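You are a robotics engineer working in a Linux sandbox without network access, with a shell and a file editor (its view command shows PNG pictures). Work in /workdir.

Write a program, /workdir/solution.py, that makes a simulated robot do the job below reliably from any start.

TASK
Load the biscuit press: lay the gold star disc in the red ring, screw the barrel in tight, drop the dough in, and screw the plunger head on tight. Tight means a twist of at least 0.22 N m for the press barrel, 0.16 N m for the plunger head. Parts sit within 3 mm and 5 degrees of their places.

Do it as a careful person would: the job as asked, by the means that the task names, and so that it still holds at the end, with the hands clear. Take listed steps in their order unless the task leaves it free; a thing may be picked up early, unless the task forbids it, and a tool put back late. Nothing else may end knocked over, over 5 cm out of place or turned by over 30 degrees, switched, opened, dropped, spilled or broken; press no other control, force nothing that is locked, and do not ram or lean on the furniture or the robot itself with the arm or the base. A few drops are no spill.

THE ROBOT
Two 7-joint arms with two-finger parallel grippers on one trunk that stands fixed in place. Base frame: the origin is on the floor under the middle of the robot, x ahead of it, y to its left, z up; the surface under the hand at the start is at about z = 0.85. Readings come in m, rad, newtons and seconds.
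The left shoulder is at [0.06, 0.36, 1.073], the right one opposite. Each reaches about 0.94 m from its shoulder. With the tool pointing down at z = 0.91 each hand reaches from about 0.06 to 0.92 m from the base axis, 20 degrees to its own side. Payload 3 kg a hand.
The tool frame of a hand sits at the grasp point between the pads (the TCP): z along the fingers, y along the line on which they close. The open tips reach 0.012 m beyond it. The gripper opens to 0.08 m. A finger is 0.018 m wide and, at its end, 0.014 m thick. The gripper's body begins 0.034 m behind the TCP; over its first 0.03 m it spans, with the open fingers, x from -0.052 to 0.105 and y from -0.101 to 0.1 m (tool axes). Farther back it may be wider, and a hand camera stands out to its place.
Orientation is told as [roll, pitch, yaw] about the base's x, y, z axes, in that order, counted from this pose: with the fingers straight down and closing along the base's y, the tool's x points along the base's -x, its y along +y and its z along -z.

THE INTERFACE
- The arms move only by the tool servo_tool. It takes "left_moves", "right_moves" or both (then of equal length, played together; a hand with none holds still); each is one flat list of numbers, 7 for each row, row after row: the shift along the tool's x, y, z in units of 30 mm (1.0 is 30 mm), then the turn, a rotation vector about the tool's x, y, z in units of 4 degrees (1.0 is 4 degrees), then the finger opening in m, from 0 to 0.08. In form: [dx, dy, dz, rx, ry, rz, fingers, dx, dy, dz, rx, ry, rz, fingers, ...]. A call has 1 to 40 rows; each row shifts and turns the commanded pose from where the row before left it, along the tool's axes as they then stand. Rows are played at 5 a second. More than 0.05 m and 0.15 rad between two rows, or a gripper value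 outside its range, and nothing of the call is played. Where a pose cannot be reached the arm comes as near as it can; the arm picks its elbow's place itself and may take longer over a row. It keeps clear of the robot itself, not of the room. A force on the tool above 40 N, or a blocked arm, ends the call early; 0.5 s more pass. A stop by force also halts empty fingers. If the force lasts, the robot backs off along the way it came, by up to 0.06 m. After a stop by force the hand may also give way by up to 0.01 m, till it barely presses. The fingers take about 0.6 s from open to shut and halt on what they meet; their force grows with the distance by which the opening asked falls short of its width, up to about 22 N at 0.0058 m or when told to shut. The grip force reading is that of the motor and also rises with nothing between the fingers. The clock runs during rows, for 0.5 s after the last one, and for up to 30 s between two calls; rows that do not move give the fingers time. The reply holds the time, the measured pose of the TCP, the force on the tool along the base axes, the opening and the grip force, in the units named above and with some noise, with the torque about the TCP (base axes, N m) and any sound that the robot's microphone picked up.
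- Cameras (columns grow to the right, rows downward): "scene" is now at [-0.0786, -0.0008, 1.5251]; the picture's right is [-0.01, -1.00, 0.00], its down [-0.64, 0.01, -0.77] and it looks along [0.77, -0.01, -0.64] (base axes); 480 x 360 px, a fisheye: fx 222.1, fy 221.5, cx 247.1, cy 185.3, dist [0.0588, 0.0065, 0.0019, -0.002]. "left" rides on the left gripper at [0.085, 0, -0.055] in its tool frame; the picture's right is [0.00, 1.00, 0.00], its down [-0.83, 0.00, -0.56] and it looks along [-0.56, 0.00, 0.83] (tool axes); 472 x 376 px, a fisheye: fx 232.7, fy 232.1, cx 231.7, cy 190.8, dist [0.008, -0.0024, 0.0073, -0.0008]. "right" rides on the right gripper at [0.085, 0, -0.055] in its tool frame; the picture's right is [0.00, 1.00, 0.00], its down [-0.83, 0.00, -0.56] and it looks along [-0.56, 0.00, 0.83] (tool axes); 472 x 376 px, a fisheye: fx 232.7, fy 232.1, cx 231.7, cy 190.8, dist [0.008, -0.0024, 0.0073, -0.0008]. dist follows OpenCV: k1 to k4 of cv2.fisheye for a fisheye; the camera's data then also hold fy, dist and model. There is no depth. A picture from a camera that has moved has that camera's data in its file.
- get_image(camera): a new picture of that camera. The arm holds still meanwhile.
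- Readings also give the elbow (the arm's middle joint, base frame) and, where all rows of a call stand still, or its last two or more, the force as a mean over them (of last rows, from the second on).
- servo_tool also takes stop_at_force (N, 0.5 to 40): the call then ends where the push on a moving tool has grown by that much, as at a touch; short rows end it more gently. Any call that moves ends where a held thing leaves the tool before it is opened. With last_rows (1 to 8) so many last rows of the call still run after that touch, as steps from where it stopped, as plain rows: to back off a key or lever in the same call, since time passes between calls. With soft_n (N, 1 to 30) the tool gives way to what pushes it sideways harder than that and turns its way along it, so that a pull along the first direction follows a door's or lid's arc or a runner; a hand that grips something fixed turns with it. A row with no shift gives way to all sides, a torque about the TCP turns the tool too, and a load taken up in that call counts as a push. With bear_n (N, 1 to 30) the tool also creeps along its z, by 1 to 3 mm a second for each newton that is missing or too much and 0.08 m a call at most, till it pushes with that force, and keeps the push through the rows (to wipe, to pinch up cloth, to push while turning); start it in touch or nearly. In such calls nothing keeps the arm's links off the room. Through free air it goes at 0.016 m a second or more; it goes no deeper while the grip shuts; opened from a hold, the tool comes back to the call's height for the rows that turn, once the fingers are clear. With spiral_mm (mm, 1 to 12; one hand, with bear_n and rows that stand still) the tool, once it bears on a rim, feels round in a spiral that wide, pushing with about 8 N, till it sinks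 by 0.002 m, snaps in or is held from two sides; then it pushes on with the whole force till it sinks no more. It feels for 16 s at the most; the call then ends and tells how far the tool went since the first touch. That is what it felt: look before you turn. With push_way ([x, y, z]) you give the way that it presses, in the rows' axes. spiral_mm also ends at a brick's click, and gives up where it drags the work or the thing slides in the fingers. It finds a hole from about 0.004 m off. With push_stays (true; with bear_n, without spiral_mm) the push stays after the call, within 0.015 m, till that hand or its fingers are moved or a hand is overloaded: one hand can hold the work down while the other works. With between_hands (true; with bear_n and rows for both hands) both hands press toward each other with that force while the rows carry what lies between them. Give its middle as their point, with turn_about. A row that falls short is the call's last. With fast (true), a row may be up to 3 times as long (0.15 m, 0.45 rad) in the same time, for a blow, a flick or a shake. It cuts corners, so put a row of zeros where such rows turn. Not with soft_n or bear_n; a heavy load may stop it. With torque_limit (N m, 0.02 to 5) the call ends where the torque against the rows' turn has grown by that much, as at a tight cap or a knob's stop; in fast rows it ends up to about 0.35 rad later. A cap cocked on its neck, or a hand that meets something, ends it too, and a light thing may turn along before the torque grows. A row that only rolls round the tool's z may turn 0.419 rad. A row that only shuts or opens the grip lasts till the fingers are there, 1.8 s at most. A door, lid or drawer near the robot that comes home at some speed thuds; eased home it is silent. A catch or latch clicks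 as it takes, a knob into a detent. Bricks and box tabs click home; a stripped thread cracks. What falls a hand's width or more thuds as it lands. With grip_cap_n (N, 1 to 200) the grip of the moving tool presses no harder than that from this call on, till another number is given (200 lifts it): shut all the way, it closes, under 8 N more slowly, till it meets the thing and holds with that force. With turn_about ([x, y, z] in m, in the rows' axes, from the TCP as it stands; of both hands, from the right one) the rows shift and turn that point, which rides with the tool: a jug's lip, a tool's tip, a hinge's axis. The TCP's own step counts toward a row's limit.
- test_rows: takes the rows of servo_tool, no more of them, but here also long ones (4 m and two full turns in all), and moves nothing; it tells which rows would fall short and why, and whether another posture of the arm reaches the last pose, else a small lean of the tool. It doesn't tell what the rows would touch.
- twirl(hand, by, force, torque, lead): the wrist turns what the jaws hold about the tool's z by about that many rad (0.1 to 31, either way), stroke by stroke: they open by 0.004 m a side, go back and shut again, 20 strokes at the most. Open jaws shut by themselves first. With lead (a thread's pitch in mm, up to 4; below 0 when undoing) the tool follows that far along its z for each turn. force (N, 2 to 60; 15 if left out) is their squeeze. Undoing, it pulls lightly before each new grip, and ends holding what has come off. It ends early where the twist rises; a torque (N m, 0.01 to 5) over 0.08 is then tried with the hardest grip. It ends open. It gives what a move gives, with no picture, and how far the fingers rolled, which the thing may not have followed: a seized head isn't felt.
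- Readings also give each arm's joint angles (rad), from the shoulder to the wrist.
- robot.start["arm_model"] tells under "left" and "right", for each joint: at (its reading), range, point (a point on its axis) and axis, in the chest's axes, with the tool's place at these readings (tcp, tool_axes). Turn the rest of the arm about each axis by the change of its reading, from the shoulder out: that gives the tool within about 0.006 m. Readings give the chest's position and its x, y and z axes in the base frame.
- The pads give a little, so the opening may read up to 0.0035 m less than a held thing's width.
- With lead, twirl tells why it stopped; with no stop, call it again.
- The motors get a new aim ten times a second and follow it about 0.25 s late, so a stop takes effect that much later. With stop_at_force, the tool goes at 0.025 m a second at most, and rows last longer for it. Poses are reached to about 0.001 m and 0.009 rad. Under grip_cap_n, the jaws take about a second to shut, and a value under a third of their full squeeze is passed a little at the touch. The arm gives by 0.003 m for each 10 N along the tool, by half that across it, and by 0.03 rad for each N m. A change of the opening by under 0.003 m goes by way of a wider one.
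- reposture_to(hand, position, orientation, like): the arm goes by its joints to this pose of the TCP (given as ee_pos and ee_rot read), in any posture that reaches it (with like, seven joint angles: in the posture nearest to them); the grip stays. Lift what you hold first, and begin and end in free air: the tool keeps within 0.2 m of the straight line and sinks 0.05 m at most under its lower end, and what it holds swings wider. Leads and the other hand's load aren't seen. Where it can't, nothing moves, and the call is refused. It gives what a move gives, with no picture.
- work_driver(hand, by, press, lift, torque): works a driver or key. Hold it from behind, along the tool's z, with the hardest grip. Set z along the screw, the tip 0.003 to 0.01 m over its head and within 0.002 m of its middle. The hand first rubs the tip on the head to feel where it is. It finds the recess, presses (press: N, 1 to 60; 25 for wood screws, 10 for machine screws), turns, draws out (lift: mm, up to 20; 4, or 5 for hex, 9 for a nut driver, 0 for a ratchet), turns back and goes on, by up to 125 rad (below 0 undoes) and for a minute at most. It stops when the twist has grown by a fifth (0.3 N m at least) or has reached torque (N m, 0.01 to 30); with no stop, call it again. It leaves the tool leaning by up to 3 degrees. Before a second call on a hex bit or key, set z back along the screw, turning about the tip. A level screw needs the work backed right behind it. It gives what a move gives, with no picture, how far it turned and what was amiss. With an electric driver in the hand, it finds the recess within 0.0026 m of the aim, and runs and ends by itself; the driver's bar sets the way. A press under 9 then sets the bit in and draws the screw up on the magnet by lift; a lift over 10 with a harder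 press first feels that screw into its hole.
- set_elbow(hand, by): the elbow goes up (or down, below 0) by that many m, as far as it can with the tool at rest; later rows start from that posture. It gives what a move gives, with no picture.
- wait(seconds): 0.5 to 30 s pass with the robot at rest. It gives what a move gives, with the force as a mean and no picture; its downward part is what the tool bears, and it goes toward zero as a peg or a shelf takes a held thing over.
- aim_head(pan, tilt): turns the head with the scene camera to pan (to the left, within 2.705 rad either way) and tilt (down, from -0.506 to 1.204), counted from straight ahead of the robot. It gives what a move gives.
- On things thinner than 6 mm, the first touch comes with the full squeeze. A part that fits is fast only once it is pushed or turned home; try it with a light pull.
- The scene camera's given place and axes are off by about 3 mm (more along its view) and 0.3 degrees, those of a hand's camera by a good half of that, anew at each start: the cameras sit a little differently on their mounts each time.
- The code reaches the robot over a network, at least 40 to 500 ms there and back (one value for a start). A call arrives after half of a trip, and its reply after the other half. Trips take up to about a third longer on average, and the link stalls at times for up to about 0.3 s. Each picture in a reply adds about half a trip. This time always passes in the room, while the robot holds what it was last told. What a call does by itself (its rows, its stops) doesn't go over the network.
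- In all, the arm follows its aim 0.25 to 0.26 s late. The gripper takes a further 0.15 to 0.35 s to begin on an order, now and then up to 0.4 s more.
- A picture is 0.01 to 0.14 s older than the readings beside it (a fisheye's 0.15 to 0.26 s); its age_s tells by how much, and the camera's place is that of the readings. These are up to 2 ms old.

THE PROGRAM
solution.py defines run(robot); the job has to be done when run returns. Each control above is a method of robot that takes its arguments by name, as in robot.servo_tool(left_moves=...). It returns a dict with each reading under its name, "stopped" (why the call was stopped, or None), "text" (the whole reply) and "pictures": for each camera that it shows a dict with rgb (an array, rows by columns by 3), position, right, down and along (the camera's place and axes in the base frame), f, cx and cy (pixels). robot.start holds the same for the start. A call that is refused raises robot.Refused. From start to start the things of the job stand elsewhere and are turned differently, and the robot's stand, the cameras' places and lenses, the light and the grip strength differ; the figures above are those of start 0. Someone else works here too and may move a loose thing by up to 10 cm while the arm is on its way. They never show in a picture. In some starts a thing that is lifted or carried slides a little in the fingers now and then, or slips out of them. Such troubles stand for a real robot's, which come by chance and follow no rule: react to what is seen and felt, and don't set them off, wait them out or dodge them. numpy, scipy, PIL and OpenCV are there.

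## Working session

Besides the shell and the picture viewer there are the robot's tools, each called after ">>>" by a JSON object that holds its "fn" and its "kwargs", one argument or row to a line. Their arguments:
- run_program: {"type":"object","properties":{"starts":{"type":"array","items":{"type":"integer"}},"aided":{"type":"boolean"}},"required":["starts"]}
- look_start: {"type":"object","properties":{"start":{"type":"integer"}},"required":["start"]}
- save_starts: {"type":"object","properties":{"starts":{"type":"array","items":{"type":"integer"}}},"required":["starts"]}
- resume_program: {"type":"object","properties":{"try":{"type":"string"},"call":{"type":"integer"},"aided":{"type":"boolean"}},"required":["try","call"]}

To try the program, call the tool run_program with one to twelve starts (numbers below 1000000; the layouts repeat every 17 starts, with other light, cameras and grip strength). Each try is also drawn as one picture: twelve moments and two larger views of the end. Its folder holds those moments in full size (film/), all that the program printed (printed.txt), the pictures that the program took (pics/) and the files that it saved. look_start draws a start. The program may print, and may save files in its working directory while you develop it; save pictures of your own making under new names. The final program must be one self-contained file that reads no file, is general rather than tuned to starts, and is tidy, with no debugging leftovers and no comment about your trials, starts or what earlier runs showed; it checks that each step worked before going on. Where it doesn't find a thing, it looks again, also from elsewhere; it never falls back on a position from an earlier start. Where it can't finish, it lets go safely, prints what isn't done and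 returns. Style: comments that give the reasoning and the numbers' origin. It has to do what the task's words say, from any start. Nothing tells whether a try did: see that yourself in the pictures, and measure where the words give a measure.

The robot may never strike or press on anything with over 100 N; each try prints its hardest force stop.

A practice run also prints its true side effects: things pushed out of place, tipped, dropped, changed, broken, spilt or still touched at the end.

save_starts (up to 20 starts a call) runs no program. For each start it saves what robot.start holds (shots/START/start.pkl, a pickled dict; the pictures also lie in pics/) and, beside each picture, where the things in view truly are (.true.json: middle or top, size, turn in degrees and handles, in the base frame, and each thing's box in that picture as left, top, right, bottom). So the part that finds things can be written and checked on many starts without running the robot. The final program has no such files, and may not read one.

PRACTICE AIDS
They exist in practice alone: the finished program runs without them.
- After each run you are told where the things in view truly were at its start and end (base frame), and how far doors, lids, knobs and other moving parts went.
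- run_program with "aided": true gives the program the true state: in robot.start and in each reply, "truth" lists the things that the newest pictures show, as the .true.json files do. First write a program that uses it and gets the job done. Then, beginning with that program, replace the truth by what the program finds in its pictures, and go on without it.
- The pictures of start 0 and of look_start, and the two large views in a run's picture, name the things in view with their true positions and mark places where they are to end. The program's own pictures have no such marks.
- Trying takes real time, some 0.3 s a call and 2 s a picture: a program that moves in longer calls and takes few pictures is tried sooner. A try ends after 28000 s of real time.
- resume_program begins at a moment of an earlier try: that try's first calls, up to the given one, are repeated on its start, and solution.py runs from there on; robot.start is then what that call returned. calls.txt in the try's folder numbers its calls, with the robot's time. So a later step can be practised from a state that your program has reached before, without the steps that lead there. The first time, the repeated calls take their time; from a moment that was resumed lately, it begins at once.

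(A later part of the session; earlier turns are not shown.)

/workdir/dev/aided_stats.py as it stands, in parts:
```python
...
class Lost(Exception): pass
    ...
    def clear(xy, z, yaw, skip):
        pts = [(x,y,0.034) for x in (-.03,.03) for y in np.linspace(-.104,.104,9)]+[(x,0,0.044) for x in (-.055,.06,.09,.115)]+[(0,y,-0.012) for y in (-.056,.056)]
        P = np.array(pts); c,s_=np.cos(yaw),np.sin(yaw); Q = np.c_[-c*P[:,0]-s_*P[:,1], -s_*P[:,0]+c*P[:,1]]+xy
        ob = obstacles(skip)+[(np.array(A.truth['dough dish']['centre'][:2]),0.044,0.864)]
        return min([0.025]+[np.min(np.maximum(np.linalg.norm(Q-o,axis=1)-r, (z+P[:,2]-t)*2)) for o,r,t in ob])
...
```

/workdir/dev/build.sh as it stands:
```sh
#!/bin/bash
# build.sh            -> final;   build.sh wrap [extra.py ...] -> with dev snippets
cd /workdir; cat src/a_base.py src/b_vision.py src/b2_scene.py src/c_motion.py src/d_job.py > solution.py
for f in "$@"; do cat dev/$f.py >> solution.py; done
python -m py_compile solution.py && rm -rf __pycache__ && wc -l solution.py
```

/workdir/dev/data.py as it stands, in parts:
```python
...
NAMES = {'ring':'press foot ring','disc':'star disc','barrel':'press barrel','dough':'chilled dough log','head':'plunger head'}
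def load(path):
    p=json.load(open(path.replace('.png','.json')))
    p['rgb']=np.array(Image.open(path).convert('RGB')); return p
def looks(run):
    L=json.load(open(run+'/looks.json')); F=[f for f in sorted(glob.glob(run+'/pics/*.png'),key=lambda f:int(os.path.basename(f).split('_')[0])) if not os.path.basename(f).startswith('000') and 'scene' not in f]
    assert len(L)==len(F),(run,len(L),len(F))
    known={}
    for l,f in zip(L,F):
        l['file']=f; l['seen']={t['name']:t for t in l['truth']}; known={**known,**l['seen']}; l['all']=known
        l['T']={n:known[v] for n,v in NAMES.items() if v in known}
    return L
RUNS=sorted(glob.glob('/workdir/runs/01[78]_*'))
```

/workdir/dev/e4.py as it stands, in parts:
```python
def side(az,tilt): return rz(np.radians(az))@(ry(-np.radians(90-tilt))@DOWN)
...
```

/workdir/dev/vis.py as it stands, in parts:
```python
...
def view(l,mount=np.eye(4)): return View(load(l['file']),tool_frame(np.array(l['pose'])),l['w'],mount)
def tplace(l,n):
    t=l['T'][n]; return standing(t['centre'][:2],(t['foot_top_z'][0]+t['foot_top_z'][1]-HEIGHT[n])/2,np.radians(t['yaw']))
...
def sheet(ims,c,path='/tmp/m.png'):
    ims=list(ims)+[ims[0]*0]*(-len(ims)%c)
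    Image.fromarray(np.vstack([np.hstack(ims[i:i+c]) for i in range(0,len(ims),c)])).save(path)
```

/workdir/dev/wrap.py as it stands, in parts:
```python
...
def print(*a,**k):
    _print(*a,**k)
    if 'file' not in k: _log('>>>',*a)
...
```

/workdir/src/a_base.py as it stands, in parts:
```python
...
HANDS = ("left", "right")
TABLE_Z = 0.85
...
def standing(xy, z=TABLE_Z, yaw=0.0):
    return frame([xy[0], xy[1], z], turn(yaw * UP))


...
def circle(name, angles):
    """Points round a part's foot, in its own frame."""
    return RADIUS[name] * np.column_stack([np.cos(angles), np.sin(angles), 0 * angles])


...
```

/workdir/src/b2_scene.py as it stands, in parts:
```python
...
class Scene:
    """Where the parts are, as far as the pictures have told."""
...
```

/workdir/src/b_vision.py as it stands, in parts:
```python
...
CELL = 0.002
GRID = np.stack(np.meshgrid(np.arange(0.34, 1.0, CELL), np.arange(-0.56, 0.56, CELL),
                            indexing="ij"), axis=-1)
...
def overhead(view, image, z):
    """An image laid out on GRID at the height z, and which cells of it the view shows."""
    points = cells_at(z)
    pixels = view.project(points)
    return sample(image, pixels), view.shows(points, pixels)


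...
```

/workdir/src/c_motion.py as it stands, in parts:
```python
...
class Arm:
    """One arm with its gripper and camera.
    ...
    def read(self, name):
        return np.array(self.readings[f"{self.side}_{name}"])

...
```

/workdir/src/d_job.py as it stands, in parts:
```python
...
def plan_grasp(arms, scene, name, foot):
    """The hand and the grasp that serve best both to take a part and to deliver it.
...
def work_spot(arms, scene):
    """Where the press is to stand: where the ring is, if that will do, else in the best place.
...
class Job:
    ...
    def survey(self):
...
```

```bash
cd /workdir; sed -n 300,600p src/d_job.py
```

```text
    def look_at_held(self):
        """Makes sure that the part is still held and finds out if it has slid; gives the view."""
        held = self.held
        if not held.is_there():
            raise Trouble(f"the {held.name} has slipped out")
        view = held.arm.look()
        seen = self.fit_held(view)
        held.grip, held.seen = seen @ np.linalg.inv(held.seen) @ held.grip, seen
        self.scene.places[held.name] = held.place()
        return view

    # Taking and setting down

    def grasp(self, arm, name, pose, depth=None):
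        """Shuts the jaws on a part, after a look from above and one from just over it."""
        places = self.scene.places
        near = max(map(top_of, self.scene.tubes([name]))) + TIP + 0.018
        self.make_way_for(arm)
        self.travel(arm, raised(aimed(name, places[name], pose, depth), max(near, TRAVEL_Z)))
        view = arm.look()
        for other in [] if self.retrying else self.scene.gone(view):
            raise Trouble(f"the {other} isn't where it was")
        self.follow(view, [name])
        if near < TRAVEL_Z - 0.03:
            arm.go(raised(aimed(name, places[name], arm.pose, depth), near))
            self.follow(arm.look(), [name])
        pose = aimed(name, places[name], np.r_[pose[:5], arm.pose[5]], depth)
        arm.settle(raised(pose, near), 0.002)
        if not arm.feel_down(pose, force=5.0):
            arm.settle(pose, 0.001)
        if arm.pose[2] > pose[2] + 0.004:
            raise Trouble(f"the fingers met something on their way down to the {name}")
        arm.set_jaws(0.0)
        width = ROD_WIDTH if name == "head" and fallen(places[name]) else WIDTH[name]
        if abs(arm.read("gripper_width") - width) > 0.005:
            raise Trouble(f"the jaws didn't close on the {name} as they should")

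    def take(self, arm, name, pose, depth=None):
        if arm.mount is None:
            self.calibrate(arm)
        self.grasp(arm, name, pose, depth)
        self.held = Held(arm, name, self.scene.places[name])

    def pick(self, name, foot):
        """Takes a part that is to go with its foot to a point; gives the pose that puts it there."""
        arm, pose = plan_grasp(self.arms, self.scene, name, foot)
        self.take(arm, name, pose)
        held, view = self.held, arm.look()
        held.grip, held.seen = self.fit_held(view, loose=False), self.fit_held(view)
        room, goal = plan_delivery(arm, self.scene, name, held.grip, foot)
        if room < -0.005:
            raise Trouble(f"there is no room to set the {name} down")
        return goal

    def carry(self, goal):
        """Carries the held part, as low as is safe, till the hand is above a pose."""
        held, start = self.held, self.held.arm.pose
        rim = circle(held.name, HEADINGS[::4])
        points = np.vstack([hand_points(held.width), transform(held.grip, rim)])
        z = max(passing_height(start, goal, points, self.scene.tubes_except([held.name])), goal[2] + 0.02)
        held.arm.go(raised(start, max(z, start[2])), raised(goal, z), step=0.025, swing=0.1)

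    def let_go(self, opening=OPEN):
        """Opens the jaws and lifts the hand off what it held."""
        arm = self.held.arm
        self.scene.places[self.held.name] = self.held.place()
        self.held = None
        arm.set_jaws(opening)
        arm.go(raised(arm.pose, arm.pose[2] + 0.05))
        arm.jaws = OPEN

    def set_down(self, goal):
        """Sets the held part down on whatever it meets near a pose of the hand."""
        arm = self.held.arm
        self.carry(goal)
        arm.go(raised(goal, goal[2] + 0.015), step=0.025)
        arm.feel_down(raised(goal, goal[2] - 0.015))
        self.let_go()

    def stand_up(self, name):
        """Stands a fallen part on its foot. Where there is no room for that, it is moved first."""
        scene = self.scene
        arm, place = plan_stand_up(self.arms, scene, name)
        if place is not scene.places[name]:
            carrier, depth, taking, giving = plan_shift(self.arms, scene, name, place)
            self.take(carrier, name, taking, depth)
            self.set_down(giving)
        depth, taking, giving = stand_up_poses(arm, name, scene.places[name])
        self.take(arm, name, taking, depth)
        self.set_down(giving)
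        self.survey()
        if fallen(scene.places[name]):
            raise Trouble(f"the {name} hasn't stayed on its foot")

    def seat(self, name):
        """Where a part's foot is when the hand lets go of it on the press.

        A thread rests on its first turn. The disc and the dough have to drop the last bit: they
        go down till the fingertips meet the rim.
        """
        rim = transform(self.scene.places[BASE[name]], (0, 0, HEIGHT[BASE[name]]))
        if name in THREADS:
            return rim - LEAD_IN * UP
        if self.held is None:
            return rim + (TIP + DEPTH[name] - HEIGHT[name]) * UP
        tips = transform(np.linalg.inv(self.held.grip), hand_points(WIDTH[name])[:12])
        return rim - tips[:, 2].min() * UP

    def put_on(self, name):
        """Fetches a part and puts it in or on the press; gives the hand that did so."""
        if fallen(self.scene.places[name]):
            self.stand_up(name)
        press = [part for part in self.scene.press() if part != name]
        self.carry(self.pick(name, self.seat(name)))
        held, arm = self.held, self.held.arm
        hover = (0.005 + LEAD_IN * (name in THREADS)) * UP
        self.follow(self.look_at_held(), press)
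        arm.go(held.pose_at(self.seat(name) + hover), step=0.015)
        self.follow(self.look_at_held(), press)
        seat = self.seat(name)
        arm.settle(held.pose_at(seat + hover), 0.0005)
        arm.feel_down(held.pose_at(seat - 0.008 * UP))
        if held.place()[2, 3] > seat[2] + 0.01:
            raise Trouble(f"the {name} doesn't go into the {BASE[name]}")
        # The disc and the dough are let go with little opening, so the fingers guide their fall.
        self.let_go(OPEN if name in THREADS else WIDTH[name] + 0.013)
        return arm

    # The steps

    def set_up(self):
        """Stands the ring where it can be worked on, and measures both cameras' seats on it."""
        spot = work_spot(self.arms, self.scene)
        if spot is None and all(arm.mount is not None for arm in self.arms):
            return
        if spot is not None:
            goal = self.pick("ring", np.r_[spot, TABLE_Z])
            arm = self.held.arm
            self.set_down(goal)
            self.scene.places["ring"] = standing(self.scene.places["ring"][:2, 3])
            self.follow(arm.look(), ["ring"])
        for arm in self.arms:
            if arm.mount is None:
                self.calibrate(arm)
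        self.survey()

    def lay_disc(self):
        scene = self.scene
        if not scene.on_press("disc"):
            self.set_up()
            view = self.put_on("disc").look()
            scene.places["disc"] = standing(scene.places["ring"][:2, 3], LEDGE)
            self.follow(view, ["disc"])
        if abs(scene.places["disc"][2, 3] - LEDGE) > 0.003 or tilt(scene.places["disc"]) > 0.07:
            raise Trouble("the disc doesn't lie flat in the ring")
        del scene.places["disc"]
        scene.inside.add("disc")

    def drop_dough(self):
        arm = self.put_on("dough")
        del self.scene.places["dough"]
        if not self.dough_is_in(arm):
            raise Trouble("the dough isn't in the barrel")

    def screw_on(self, name):
        """Puts a threaded part on, runs it in stroke by stroke, and tightens it."""
        scene = self.scene
        if not scene.on_press(name):
            self.put_on(name)
        arm = self.nearest_arm(name)
        for count in range(1, 16):
            if self.stroke(arm, name):
                break
            # Three strokes sink a part by 4 mm or more, unless it sits on the rim.
            if count % 3 == 0 and scene.places[name][2, 3] > self.seat(name)[2] - 0.002:
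                self.put_on(name)
        else:
            raise Trouble(f"the {name} doesn't come tight")
        self.follow(arm.look(), [name])
        if abs(scene.places[name][2, 3] - HOME[name]) > 0.0025 or tilt(scene.places[name]) > 0.07:
            raise Trouble(f"the {name} isn't home")
        scene.line_up(name, scene.places[name][:2, 3], HOME[name])
        self.tight.add(name)

    def stroke(self, arm, name):
        """Turns a part in as far as the wrist goes in one grip; tells whether it came tight."""
        scene, thread = self.scene, THREADS[name]
        end, start = arm.yaw_range(scene.places[name][:, 3])
        # The head's handle has its say in the yaw, by up to a quarter turn either way.
        self.grasp(arm, name, make_pose((0, 0), 0, start - np.pi / 2 * (name == "head")), thread.depth)
        start, foot, tight = arm.pose[5], scene.places[name][2, 3], False
        if foot > HOME[name] + 0.0018:
            # Briskly, but not into the last millimetre: a ring that slips fast judders.
            to_go = 2 * np.pi * (foot - HOME[name] - 0.001) / PITCH
            arm.twist(min(start - end, to_go), thread.light, swing=0.14, limit=0.12)
        else:
            # One stop by twist could come from a jolt, so three in a row are asked for.
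            for angle in (start - end - 0.8, 0.4, 0.4):
                # The press comes on by steps, as the pads may slide down till the palm bears.
                for press in range(thread.firm - 12, thread.firm + 1, 6):
                    arm.move(rest=2, bear_n=press)
                tight = arm.twist(angle, thread.firm, swing=0.07, limit=1.35 * thread.asked)
                if not tight:
                    break
        turned = start - arm.pose[5]
        arm.move(rest=4, bear_n=1)
        arm.set_jaws(OPEN)
        scene.line_up(name, arm.pose[:2], max(HOME[name], foot - PITCH * turned / (2 * np.pi)), -turned)
        arm.go(raised(arm.pose, foot + HEIGHT[name] + TIP + 0.02))
        return tight

    def steps_left(self):
        steps = [("disc", "lay the star disc in the ring", self.lay_disc),
                 ("barrel", "screw the barrel in tight", partial(self.screw_on, "barrel")),
                 ("dough", "drop the dough in", self.drop_dough),
                 ("head", "screw the plunger head on tight", partial(self.screw_on, "head"))]
        return [(words, step) for name, words, step in steps
                if name not in self.scene.inside | self.tight]

    # Mending

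    def back_off(self):
        """Gets both hands empty and open. A part that is still held goes back where it stood."""
        try:
            if self.held and self.held.is_there():
                self.set_down(self.held.taken_at)
        except self.mishaps:
            if self.held:
                arm = self.held.arm
                arm.feel_down(raised(arm.pose, TABLE_Z + TIP))
        self.held = None
        for arm in self.arms:
            if arm.read("ft_force")[2] > 4:
                arm.move(rest=4, bear_n=1)
            if arm.read("gripper_width") < OPEN - 0.005:
                arm.set_jaws(OPEN)

    def work(self):
        """Takes the steps in their order. After any trouble, it starts from what it then sees."""
        troubles, in_doubt = 0, True
        while self.steps_left() and troubles < PATIENCE:
            try:
                if in_doubt:
                    self.back_off()
                    self.survey()
                    in_doubt = False
                    continue
                words, step = self.steps_left()[0]
                step()
                self.retrying = False
                print(f"Done: {words}.")
            except self.mishaps as trouble:
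                print(f"Looking again, because {trouble}.")
                troubles += 1
                in_doubt = self.retrying = True

    def withdraw(self):
        """Leaves the hands empty and clear of the work."""
        for action in (self.back_off, *(partial(self.park, arm) for arm in self.arms)):
            try:
                action()
            except self.mishaps as trouble:
                print(f"A hand may not be clear, because {trouble}.")


def run(robot):
    job = Job(robot)
    job.work()
    job.withdraw()
    for words, _ in job.steps_left():
        print(f"Not done: {words}.")
```

```bash
cd /workdir; cat dev/wrap.py dev/inject.py dev/data.py dev/t_plan.py; ls runs
```

```text
# ======== dev wrapper: logging only (never part of the final program) ========
import json as _json, time as _time, sys as _sys
_NAMES = {'ring':'press foot ring','disc':'star disc','barrel':'press barrel','dough':'chilled dough log','head':'plunger head'}
_LOG=open('log.txt','w'); _LOOKS=[]; _S={'truth':{},'t':0,'n':0,'fit':None}
np.set_printoptions(suppress=True, precision=4, linewidth=200)
def _log(*a): print('%3d %6.1f'%(_S['n'],_S['t']),*a,file=_LOG,flush=True)
_print=print
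def print(*a,**k):
    _print(*a,**k)
    if 'file' not in k: _log('>>>',*a)
class _Proxy:
    def __init__(s,r): s.r=r; s.start=r.start; s.Refused=r.Refused; s.note(r.start)
    def note(s,rep):
        for t in rep.get('truth',[]): _S['truth'][t['name']]=t
        _S['t']=rep.get('time_s',_S['t'])
        if rep.get('stopped') and 'torque' not in rep['stopped'] and 'grew' not in rep['stopped']: _log('   STOP',rep['stopped'][:150])
        skip = ('stops so far','time_s','left_','right_','chest','head pan','left joints','right joints','truth')
        for l in rep['text'].split('\n'):
            if l.strip() and not l.startswith(skip) and 'as much as was asked' not in l and 'age_s' not in l and 'taken' not in l: _log('      |',l[:170])
        return rep
    def __getattr__(s,k):
        def f(**kw):
            _S['n']+=1
            t0=_time.time()
            try: return s.note(getattr(s.r,k)(**kw))
            finally: w=_S.setdefault('wall',{}).setdefault(k,[0,0]); w[0]+=1; w[1]+=round(_time.time()-t0,2)
        return f
def _err(name,place):
    t=_S['truth'].get(_NAMES[name])
    if not t: return ''
    return 'err %s tilt %.1f/%s'%(np.round((transform(place,(0,0,HEIGHT[name]/2))-t['centre'])*1000,1),np.degrees(tilt(place)),t['tilt'])
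_fit=fit
def fit(*a,**k):
    _S['fit']=f=_fit(*a,**k); return f
def _wrap(cls,name,after):
    old=getattr(cls,name)
    def new(self,*a,**k):
        r=None
        try:
            r=old(self,*a,**k); return r
        finally: after(self,r,*a,**k)
    setattr(cls,name,new)
def _sup(): f=_S['fit']; return 'sup %.2f sight %.2f'%(f.support,f.in_sight) if f else ''
_wrap(Arm,'look',lambda s,r:_LOOKS.append({'n':_S['n'],'cam':s.side,'t':_S['t'],'truth':list(_S['truth'].values()),'w':float(s.read('gripper_width')),'pose':s.pose.tolist(),'mount':None if s.mount is None else s.mount.tolist(),'tag':_sys._getframe(2).f_code.co_name}))
_wrap(Scene,'follow',lambda s,r,v,names,**k:_log('follow',_sys._getframe(3).f_code.co_name,'+'.join(names),r,_sup(),_err(names[-1],s.places[names[-1]])))
_wrap(Scene,'survey',lambda s,r,v:_log('survey',r,s.inside,'; '.join('%s %s %s'%(n,np.round(p[:3,3],3),_err(n,p)) for n,p in s.places.items())))
_wrap(Job,'calibrate',lambda s,r,a:_log('calibrate',a.side,_sup(),_err('ring',s.scene.places['ring']),'' if a.mount is None else np.round(a.mount[:3,3]*1000,1)))
_wrap(Job,'look_at_held',lambda s,r:_log('held',s.held.name,_sup(),_err(s.held.name,s.held.place()),'foot in tool',np.round(s.held.grip[:3,3]*1000,1)))
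_wrap(Job,'take',lambda s,r,a,n,*k:s.held and _log('TOOK',n,a.side,a.pose,'w',a.read('gripper_width'),'F',a.read('finger_force'),'q',a.read('joint angles')))
_wrap(Scene,'star_is_covered',lambda s,r,v:_log('star covered',r,np.median(sample(v.hue,v.project(s.places['barrel'][None,None,:3,3]))[...,1])))
_wrap(Scene,'best_guess',lambda s,r,v,n,g:_log('   guess',n,g.__name__,'%.2f'%r[0]))
_wrap(Job,'pick',lambda s,r,n,f:r is not None and _log('PICKED',n,_sup(),_err(n,s.held.place()),np.round(s.held.grip[:3,3]*1000,1),np.round(s.held.seen[:3,3]*1000,1)))
_wrap(Arm,'feel_down',lambda s,r,*a,**k:_log('feel_down',r,s.pose[:3],'foot',None if not _S['job'].held else _S['job'].held.place()[:3,3]))
_wrap(Job,'__init__',lambda s,r,robot:_S.update(job=s))
_wrap(Arm,'twist',lambda arm,r,angle,press,**k:_log('twist %.2f %d'%(angle,press),k,r,arm.pose[:3],'q7',arm.read('joint angles')[6],'F',arm.read('ft_force'),'T',arm.read('wrist_torque')[2]))
def _rel():
    t=_S['truth']
    y=[t.get(_NAMES[n],{}).get('yaw',0) or 0 for n in ('ring','barrel','head')]; return 'rel b-r %d h-b %d'%((y[1]-y[0])%360,(y[2]-y[1])%360)
_wrap(Job,'screw_on',lambda s,r,n:_log('SCREWED',n,_rel()))
_wrap(Job,'grasp',lambda s,r,a,n,*k:n in HOME and s.scene.on_press(n) and _log('   before stroke',_rel()))
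_run=run
def run(robot):
    try: _run(_Proxy(robot))
    finally:
        _json.dump(_LOOKS,open('looks.json','w')); _log('end, cpu',_time.process_time(),_S.get('wall'))

# ======== dev: fault injection - the jaws open for a moment somewhere along a carry ========
_INJ={'rng':None,'armed':None,'count':{}}
_P={'ring':0.5,'disc':0.8,'barrel':0.7,'dough':0.7,'head':0.7}
_carry=Job.carry
def _carry2(self,foot):
    if _INJ['rng'] is None: _INJ['rng']=np.random.default_rng(int(1e6*abs(self.scene.other_discs[0].start[:2].sum())))
    n=self.held.name
    if _INJ['count'].get(n,0)<1 and _INJ['rng'].random()<_P[n]: _INJ['armed']=n
    _INJ['count'][n]=_INJ['count'].get(n,0)+1
    _carry(self,foot)
Job.carry=_carry2
_ga=_Proxy.__getattr__
def _ga2(s,k):
    f=_ga(s,k)
    def g(**kw):
        n=_INJ['armed']
        if n and k=='servo_tool':
            _INJ['armed']=None; key=[x for x in kw if x.endswith('_moves')][0]; rows=np.array(kw[key]).reshape(-1,7)
            i=int(_INJ['rng'].integers(1,max(2,len(rows)-5))); rows=np.vstack([rows]+[rows[-1:]*0]*min(3,40-len(rows))); rows[i:i+4,6]=min(0.08,WIDTH[n]+0.012); kw[key]=rows.ravel().tolist()
            rep=f(**kw); s.note(s.r.wait(seconds=3)); _S['n']+=2; r2=s.note(s.r.get_image(camera='scene')); t=_S['truth'][_NAMES[n]]
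            print('INJECTED',n,'row',i,'of',len(rows),'from',np.round(_S['job'].held.origin[:2],3),'->',t['centre'],'tilt',t['tilt'],'' if any(x['name']==t['name'] for x in r2['truth']) else '(not in scene view)')
            return rep
        return f(**kw)
    return g
_Proxy.__getattr__=_ga2
import json, glob, os, numpy as np
from PIL import Image
NAMES = {'ring':'press foot ring','disc':'star disc','barrel':'press barrel','dough':'chilled dough log','head':'plunger head'}
def load(path):
    p=json.load(open(path.replace('.png','.json')))
    p['rgb']=np.array(Image.open(path).convert('RGB')); return p
def looks(run):
    L=json.load(open(run+'/looks.json')); F=[f for f in sorted(glob.glob(run+'/pics/*.png'),key=lambda f:int(os.path.basename(f).split('_')[0])) if not os.path.basename(f).startswith('000') and 'scene' not in f]
    assert len(L)==len(F),(run,len(L),len(F))
    known={}
    for l,f in zip(L,F):
        l['file']=f; l['seen']={t['name']:t for t in l['truth']}; known={**known,**l['seen']}; l['all']=known
        l['T']={n:known[v] for n,v in NAMES.items() if v in known}
    return L
RUNS=sorted(glob.glob('/workdir/runs/01[78]_*'))
from vis import *
import time,pickle
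class R: pass
st=pickle.load(open('../shots/0/start.pkl','rb')); arms=[Arm(None,h,st) for h in HANDS]
ims=[];S=[]
for r in RUNS:
    L=looks(r); V=[view(l) for l in L[:4]]; P={n:tplace(L[3],n) for n in NAMES}; t0=time.time()
    sc=Scene(); miss=sc.survey(V); t1=time.time()-t0
    err=max(np.linalg.norm((sc.places[n]-P[n])[:3,3]) for n in sc.places)
    S.append(pickle.dumps((sc.places,sc.other_discs and [tuple(t) for t in sc.other_discs],sc.free)))
    im=(np.clip(np.median([overhead(v,v.rgb,TABLE_Z)[0] for v in V],0)/2,0,1)*255).astype(np.uint8).copy()
    im[sc.free==0,2]=255
    spot=work_spot(arms,sc); out=[]
    def pl(n,foot):
        try:
            a,p=plan_grasp(arms,sc,n,foot); out.append('%s %s lean%s'%(n,a.side[0],p[3:5] if p[3:5].any() else ''))
        except Trouble as e: out.append(n+' FAIL')
    if spot is not None: pl('ring',np.r_[spot,.85]); sc.places['ring']=standing(spot)
    xy=sc.places['ring'][:2,3]; c=tuple(int(v) for v in ((xy-GRID[0,0])/CELL)[::-1]); cv2.circle(im,c,16,(0,255,0) if spot is None else (255,255,0),1)
    pl('disc',np.r_[xy,.8845]); del sc.places['disc']
    pl('barrel',np.r_[xy,.874]); sc.places['barrel']=standing(xy,.865)
    pl('dough',np.r_[xy,.933]); del sc.places['dough']
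    pl('head',np.r_[xy,.972])
    print(r[-2:],miss,'err %.1f'%(err*1000),'%.0fs %.0fs'%(t1,time.time()-t0-t1),spot,' | '.join(out))
    ims.append(im[::-1,::-1][40:-10,90:-90])
pickle.dump(S,open('scenes.pkl','wb'))
sheet(ims,4)
002_start0
003_start0
004_start0
005_start0
006_start0
007_start0
008_start0
009_start0
010_start0
011_start0
012_start0
013_start0
014_start0
015_start0
016_start1
016_start2
017_start3
017_start4
017_start5
017_start6
017_start7
017_start8
018_start10
018_start11
018_start12
018_start13
018_start14
018_start15
018_start16
018_start19
018_start2
018_start9
019_start0
020_start0
021_start14
021_start4
021_start7
022_start0
022_start10
022_start11
022_start5
023_start20
023_start22
023_start25
023_start27
024_start0
```

```bash
cd /workdir; cat dev/vis.py; dev/build.sh; cd dev; cat > t_plan.py <<'E'
from vis import *
import time,pickle
st=pickle.load(open('../shots/0/start.pkl','rb')); arms=[Arm(None,h,st) for h in HANDS]
_bg=Scene.best_guess; M=[]
def bg(s,v,n,g):
    r=_bg(s,v,n,g); M.append('%s%s %.2f'%(n,'~' if 'fallen' in g.__name__ else '',r[0])); return r
Scene.best_guess=bg
ims=[];S=[]
for r in RUNS:
    M.clear()
    L=looks(r); V=[view(l) for l in L[:4]]; P={n:tplace(L[3],n) for n in NAMES}; t0=time.time()
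    sc=Scene(); miss=sc.survey(V); t1=time.time()-t0
    err=max(np.linalg.norm((sc.places[n]-P[n])[:3,3]) for n in sc.places)
    S.append(pickle.dumps((sc.places,sc.other_discs and [tuple(t) for t in sc.other_discs],sc.free)))
    im=(np.clip(np.median([overhead(v,v.rgb,TABLE_Z)[0] for v in V],0)/2,0,1)*255).astype(np.uint8).copy()
    im[sc.free==0,2]=255
    spot=work_spot(arms,sc); out=[]
    def pl(n,foot):
        try:
            a,p=plan_grasp(arms,sc,n,foot); out.append('%s %s %s'%(n,a.side[0],p[3:5] if p[3:5].any() else ''))
        except Trouble as e: out.append(n+' FAIL')
    if spot is not None: pl('ring',np.r_[spot,.85]); sc.places['ring']=standing(spot)
    xy=sc.places['ring'][:2,3]; c=tuple(int(v) for v in ((xy-GRID[0,0])/CELL)[::-1]); cv2.circle(im,c,16,(0,255,0) if spot is None else (255,255,0),1)
    pl('disc',np.r_[xy,.8845]); del sc.places['disc']
    pl('barrel',np.r_[xy,.874]); sc.places['barrel']=standing(xy,.865)
    pl('dough',np.r_[xy,.933]); del sc.places['dough']
    pl('head',np.r_[xy,.972])
    print(r[-2:],miss,'err %.1f'%(err*1000),'%.0fs %.0fs'%(t1,time.time()-t0-t1),spot,' | '.join(out),M,flush=True)
    ims.append(im[::-1,::-1][40:-10,90:-90])
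pickle.dump(S,open('scenes.pkl','wb'))
sheet(ims,4)
E
python t_plan.py
```

```text
import sys; sys.path.insert(0,'/workdir/dev')
import glob as _g
exec(''.join(open(f).read() for f in ['/workdir/src/'+n+'.py' for n in ('a_base','b_vision','b2_scene','c_motion','d_job')] if _g.glob(f)))
from data import *
np.set_printoptions(suppress=True,precision=2,linewidth=200)
def view(l,mount=np.eye(4)): return View(load(l['file']),tool_frame(np.array(l['pose'])),l['w'],mount)
def tplace(l,n):
    t=l['T'][n]; return standing(t['centre'][:2],(t['foot_top_z'][0]+t['foot_top_z'][1]-HEIGHT[n])/2,np.radians(t['yaw']))
def overlay(v,tubes,screens,reach=0.003,size=400,pad=12):
    P,o,w,_,g,_=measure(v,tubes,screens,reach); uv=v.project(P)
    if not len(P): return np.zeros((size,size,3),np.uint8)
    c=(uv.max(0)+uv.min(0))/2; h=(uv.max(0)-uv.min(0)).max()/2+pad; s=size/(2*h)
    M=np.array([[s,0,size/2-s*c[0]],[0,s,size/2-s*c[1]]])
    im=cv2.warpAffine((np.clip(v.rgb/2.2,0,1)**0.7*255).astype(np.uint8),M,(size,size),flags=cv2.INTER_CUBIC)
    e=v.project(P+g/(g*g).sum(1)[:,None]*o[:,None])
    for a,b,ww in zip(uv,e,w):
        cv2.circle(im,tuple(int(x) for x in M@np.r_[a,1]),1,(0,255,0),-1)
        if ww>0.1: cv2.circle(im,tuple(int(x) for x in M@np.r_[b,1]),1,(0,120,255),-1)
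    return im
def sheet(ims,c,path='/tmp/m.png'):
    ims=list(ims)+[ims[0]*0]*(-len(ims)%c)
    Image.fromarray(np.vstack([np.hstack(ims[i:i+c]) for i in range(0,len(ims),c)])).save(path)
1416 solution.py
t3 [] err 3.3 13s 5s None disc l  | barrel r  | dough r  | head l [ 0.   -0.25] ['head 0.80', 'barrel 0.55', 'ring 0.72', 'disc 0.97', 'dough 0.73']
t4 [] err 3.9 11s 6s [0.54 0.04] ring r [ 0.   -0.25] | disc l [ 0.   -0.25] | barrel l  | dough r [ 0.   -0.25] | head r  ['head 0.65', 'barrel 0.62', 'ring 0.59', 'disc 0.97', 'dough 0.67']
t5 [] err 5.4 13s 6s None disc l  | barrel r  | dough l  | head r  ['head 0.82', 'barrel 0.59', 'ring 0.73', 'disc 0.95', 'dough 0.83']
t6 [] err 3.2 33s 5s None disc l  | barrel r  | dough r  | head r  ['head 0.74', 'barrel 0.46', 'barrel~ 0.20', 'ring 0.73', 'disc 0.97', 'dough 0.78']
t7 [] err 4.1 11s 6s [ 0.64 -0.09] ring r [ 0.   -0.25] | disc l  | barrel l  | dough l [0.  0.5] | head r [ 0.   -0.25] ['head 0.81', 'barrel 0.59', 'ring 0.77', 'disc 0.92', 'dough 0.74']
t8 [] err 1.3 32s 6s [ 0.5  -0.17] ring r  | disc l  | barrel l  | dough l  | head r  ['head 0.62', 'barrel 0.49', 'barrel~ 0.21', 'ring 0.69', 'disc 0.85', 'dough 0.54']Traceback (most recent call last):
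  File "/workdir/dev/t_plan.py", line 11, in <module>
    L=looks(r); V=[view(l) for l in L[:4]]; P={n:tplace(L[3],n) for n in NAMES}; t0=time.time()
  File "/workdir/dev/data.py", line 9, in looks
    assert len(L)==len(F),(run,len(L),len(F))
           ^^^^^^^^^^^^^^
AssertionError: ('/workdir/runs/018_start10', 64, 62)
```

```bash
cd /workdir/dev; python - <<'E'
s=open('data.py').read()
s=s.replace("    assert len(L)==len(F)","    L=[l for l in L if l['cam']!='scene']\n    assert len(L)==len(F)")
open('data.py','w').write(s)
E
sed -i 's/^for r in RUNS:/for r in RUNS[int(sys.argv[1]):int(sys.argv[2])]:/' t_plan.py; (python t_plan.py 6 11 > /tmp/a.txt 2>&1 &  python t_plan.py 11 16 > /tmp/b.txt 2>&1; wait); cat /tmp/a.txt /tmp/b.txt
```

```text
10 [] err 1.7 9s 4s None disc l  | barrel r  | dough l  | head r  ['head 0.77', 'barrel 0.65', 'ring 0.81', 'disc 0.98', 'dough 0.79']
11 [] err 2.9 33s 5s [ 0.54 -0.2 ] ring r  | disc l  | barrel l  | dough l  | head r  ['head 0.61', 'barrel 0.42', 'barrel~ 0.17', 'ring 0.60', 'disc 0.87', 'dough 0.62']
12 [] err 1.6 9s 5s None disc l  | barrel r  | dough l  | head r  ['head 0.79', 'barrel 0.60', 'ring 0.85', 'disc 0.99', 'dough 0.78']
13 [] err 4.8 14s 9s [ 0.55 -0.16] ring r  | disc l  | barrel l  | dough r  | head l  ['head 0.77', 'barrel 0.53', 'ring 0.74', 'disc 0.98', 'dough 0.74']
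14 [] err 4.0 14s 6s [0.58 0.16] ring r  | disc l  | barrel l  | dough r [ 0.   -0.25] | head r  ['head 0.61', 'barrel 0.51', 'ring 0.66', 'disc 0.83', 'dough 0.52']
15 [] err 1.9 9s 3s [0.6  0.13] ring r [ 0.   -0.25] | disc l  | barrel l  | dough r  | head r  ['head 0.78', 'barrel 0.67', 'ring 0.80', 'disc 0.97', 'dough 0.71']
16 [] err 6.5 28s 5s [ 0.59 -0.15] ring l  | disc l  | barrel l  | dough l  | head r [0.3 0. ] ['head 0.66', 'barrel 0.48', 'barrel~ 0.21', 'ring 0.63', 'disc 0.63', 'dough 0.69']
19 [] err 2.1 10s 2s None disc l  | barrel r  | dough r  | head r [ 0.   -0.25] ['head 0.62', 'barrel 0.53', 'ring 0.78', 'disc 0.93', 'dough 0.70']
t2 [] err 2.3 13s 6s None disc l  | barrel r  | dough r  | head r [ 0.   -0.25] ['head 0.63', 'barrel 0.63', 'ring 0.80', 'disc 0.97', 'dough 0.71']
t9 [] err 3.3 16s 7s None disc l  | barrel r  | dough r  | head r  ['head 0.65', 'barrel 0.74', 'ring 0.69', 'disc 0.91', 'dough 0.67']
```

```bash
cd /workdir; dev/build.sh wrap
```

```text
1483 solution.py
```

>>> {"fn": "run_program", "kwargs": {
  "starts": [25,27,28,29,30,33],
  "aided": true
}}

```text
start 25: the program ran to its end; ended at 565 s after 237 calls; force stops 0; side effects: none; picture: runs/025_start25/film.png
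truly, at the start (base frame, m): press foot ring middle [0.698, -0.072, 0.863], turned -1.0 degrees; star disc middle [0.598, 0.162, 0.873], turned -99.0 degrees; chilled dough log middle [0.48, 0.173, 0.885], turned -133.0 degrees; press barrel middle [0.492, 0.071, 0.905], turned 142.0 degrees; plunger head middle [0.592, -0.251, 0.902], turned -20.0 degrees; flower disc middle [0.609, 0.233, 0.873], turned -99.0 degrees; disc stand middle [0.598, 0.162, 0.861], turned -99.0 degrees; ribbon disc middle [0.587, 0.091, 0.873], turned -99.0 degrees; dough dish middle [0.518, -0.035, 0.857], turned -90.0 degrees; pastry brush middle [0.82, -0.35, 0.855], turned -78.0 degrees; drying cloth middle [0.852, 0.239, 0.851]
truly, at the end (base frame, m): press foot ring middle [0.599, -0.129, 0.863], turned -40.0 degrees; star disc middle [0.599, -0.128, 0.863], turned -70.0 degrees; chilled dough log middle [0.597, -0.126, 0.9], turned -173.0 degrees; press barrel middle [0.599, -0.129, 0.92], turned 67.0 degrees; plunger head middle [0.599, -0.129, 1.016], turned 7.0 degrees; flower disc middle [0.609, 0.233, 0.873], turned -99.0 degrees; disc stand middle [0.598, 0.162, 0.861], turned -99.0 degrees; ribbon disc middle [0.587, 0.091, 0.873], turned -99.0 degrees
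Done: lay the star disc in the ring.
Done: screw the barrel in tight.
Done: drop the dough in.
Done: screw the plunger head on tight.

start 27: the program ran to its end; ended at 519 s after 236 calls; force stops 0; side effects: none; picture: runs/025_start27/film.png
truly, at the start (base frame, m): press foot ring middle [0.675, 0.015, 0.863], turned -119.0 degrees; star disc middle [0.602, 0.219, 0.873], turned -90.0 degrees; chilled dough log middle [0.499, 0.109, 0.885], turned 39.0 degrees; press barrel middle [0.69, -0.108, 0.905], turned 137.0 degrees; plunger head middle [0.552, -0.214, 0.902], turned 153.0 degrees; ribbon disc middle [0.602, 0.147, 0.873], turned -90.0 degrees; flower disc middle [0.602, 0.291, 0.873], turned -90.0 degrees; disc stand middle [0.602, 0.219, 0.861], turned -90.0 degrees; dough dish middle [0.518, -0.035, 0.857], turned -90.0 degrees; pastry brush middle [0.82, -0.35, 0.855], turned -78.0 degrees; drying cloth middle [0.852, 0.238, 0.851]
truly, at the end (base frame, m): press foot ring middle [0.686, 0.011, 0.863], turned -172.0 degrees; press barrel middle [0.686, 0.011, 0.92], turned 85.0 degrees; plunger head middle [0.686, 0.011, 1.016], turned -168.0 degrees; flower disc middle [0.602, 0.291, 0.873], turned -90.0 degrees; disc stand middle [0.602, 0.219, 0.861], turned -90.0 degrees; ribbon disc middle [0.602, 0.147, 0.873], turned -90.0 degrees
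Done: lay the star disc in the ring.
Done: screw the barrel in tight.
Done: drop the dough in.
Done: screw the plunger head on tight.

start 28: the program ran to its end; ended at 578 s after 289 calls; force stops 4, the hardest at 40 N; side effects: none; picture: runs/025_start28/film.png
truly, at the start (base frame, m): press foot ring middle [0.591, -0.245, 0.863], turned -9.0 degrees; star disc middle [0.618, 0.178, 0.873], turned -77.0 degrees; chilled dough log middle [0.73, 0.101, 0.885], turned -152.0 degrees; press barrel middle [0.598, 0.006, 0.905], turned 179.0 degrees; plunger head middle [0.753, -0.252, 0.902], turned 126.0 degrees; flower disc middle [0.602, 0.248, 0.873], turned -77.0 degrees; disc stand middle [0.618, 0.178, 0.861], turned -77.0 degrees; ribbon disc middle [0.634, 0.108, 0.873], turned -77.0 degrees; drying cloth middle [0.902, 0.189, 0.851]; dough dish middle [0.568, -0.085, 0.857], turned -90.0 degrees
truly, at the end (base frame, m): press foot ring middle [0.718, 0.005, 0.863], turned -3.0 degrees; press barrel middle [0.718, 0.005, 0.92], turned 104.0 degrees; plunger head middle [0.718, 0.005, 1.016], turned -170.0 degrees; flower disc middle [0.602, 0.248, 0.873], turned -77.0 degrees; disc stand middle [0.618, 0.178, 0.861], turned -77.0 degrees
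Done: lay the star disc in the ring.
Done: screw the barrel in tight.
Done: drop the dough in.
Done: screw the plunger head on tight.

start 29: the program ran to its end; ended at 491 s after 238 calls; force stops 0; side effects: none; picture: runs/025_start29/film.png
truly, at the start (base frame, m): press foot ring middle [0.531, 0.197, 0.863], turned 76.0 degrees; star disc middle [0.622, 0.224, 0.873], turned -91.0 degrees; chilled dough log middle [0.737, 0.085, 0.885], turned 56.0 degrees; press barrel middle [0.734, -0.01, 0.905], turned -64.0 degrees; plunger head middle [0.726, -0.132, 0.902], turned -36.0 degrees; flower disc middle [0.623, 0.296, 0.873], turned -91.0 degrees; disc stand middle [0.622, 0.224, 0.861], turned -91.0 degrees; ribbon disc middle [0.62, 0.152, 0.873], turned -91.0 degrees; dough dish middle [0.568, 0.015, 0.857], turned -90.0 degrees; drying cloth middle [0.902, 0.288, 0.851]; pastry brush middle [0.87, -0.3, 0.855], turned -78.0 degrees
truly, at the end (base frame, m): press foot ring middle [0.538, 0.189, 0.863], turned 29.0 degrees; press barrel middle [0.538, 0.189, 0.92], turned -96.0 degrees; plunger head middle [0.538, 0.189, 1.016], turned 36.0 degrees; flower disc middle [0.623, 0.296, 0.873], turned -91.0 degrees; disc stand middle [0.622, 0.224, 0.861], turned -91.0 degrees; ribbon disc middle [0.62, 0.152, 0.873], turned -91.0 degrees
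Done: lay the star disc in the ring.
Done: screw the barrel in tight.
Done: drop the dough in.
Done: screw the plunger head on tight.

start 30: the program ran to its end; ended at 606 s after 269 calls; force stops 1, the hardest at 40 N; side effects: none; picture: runs/025_start30/film.png
truly, at the start (base frame, m): press foot ring middle [0.746, -0.081, 0.863], turned -123.0 degrees; star disc middle [0.553, 0.156, 0.873], turned -80.0 degrees; chilled dough log middle [0.66, -0.015, 0.885], turned 169.0 degrees; press barrel middle [0.725, 0.256, 0.905], turned -135.0 degrees; plunger head middle [0.693, 0.093, 0.902], turned -24.0 degrees; flower disc middle [0.54, 0.226, 0.873], turned -80.0 degrees; disc stand middle [0.553, 0.156, 0.861], turned -80.0 degrees; ribbon disc middle [0.565, 0.085, 0.873], turned -80.0 degrees; dough dish middle [0.568, -0.035, 0.857], turned -90.0 degrees
truly, at the end (base frame, m): press foot ring middle [0.577, -0.142, 0.863], turned -178.0 degrees; press barrel middle [0.577, -0.142, 0.92], turned 104.0 degrees; plunger head middle [0.577, -0.142, 1.016], turned -63.0 degrees; flower disc middle [0.54, 0.226, 0.873], turned -80.0 degrees; disc stand middle [0.553, 0.156, 0.861], turned -80.0 degrees; ribbon disc middle [0.565, 0.085, 0.873], turned -80.0 degrees
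Done: lay the star disc in the ring.
Done: screw the barrel in tight.
Done: drop the dough in.
Done: screw the plunger head on tight.

start 33: the program ran to its end; ended at 582 s after 252 calls; force stops 0; side effects: none; picture: runs/025_start33/film.png
truly, at the start (base frame, m): press foot ring middle [0.758, 0.043, 0.863], turned 5.0 degrees; star disc middle [0.662, 0.267, 0.873], turned -87.0 degrees; chilled dough log middle [0.569, 0.205, 0.885], turned -27.0 degrees; press barrel middle [0.618, 0.1, 0.905], turned -52.0 degrees; plunger head middle [0.779, -0.127, 0.902], turned -61.0 degrees; dough dish middle [0.618, -0.035, 0.857], turned -90.0 degrees; ribbon disc middle [0.666, 0.195, 0.873], turned -87.0 degrees; flower disc middle [0.658, 0.339, 0.873], turned -87.0 degrees; disc stand middle [0.662, 0.267, 0.861], turned -87.0 degrees; pastry brush middle [0.92, -0.35, 0.855], turned -78.0 degrees; tapered steel bowl middle [0.96, -0.03, 0.88], turned -90.0 degrees
truly, at the end (base frame, m): press foot ring middle [0.604, -0.146, 0.863], turned -52.0 degrees; star disc middle [0.605, -0.145, 0.863], turned 90.0 degrees; chilled dough log middle [0.6, -0.147, 0.9], turned -92.0 degrees; press barrel middle [0.604, -0.146, 0.92], turned -136.0 degrees; plunger head middle [0.604, -0.146, 1.016], turned 0.0 degrees; flower disc middle [0.658, 0.339, 0.873], turned -87.0 degrees; disc stand middle [0.662, 0.267, 0.861], turned -87.0 degrees; ribbon disc middle [0.666, 0.195, 0.873], turned -87.0 degrees
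Done: lay the star disc in the ring.
Done: screw the barrel in tight.
Done: drop the dough in.
Done: screw the plunger head on tight.
```

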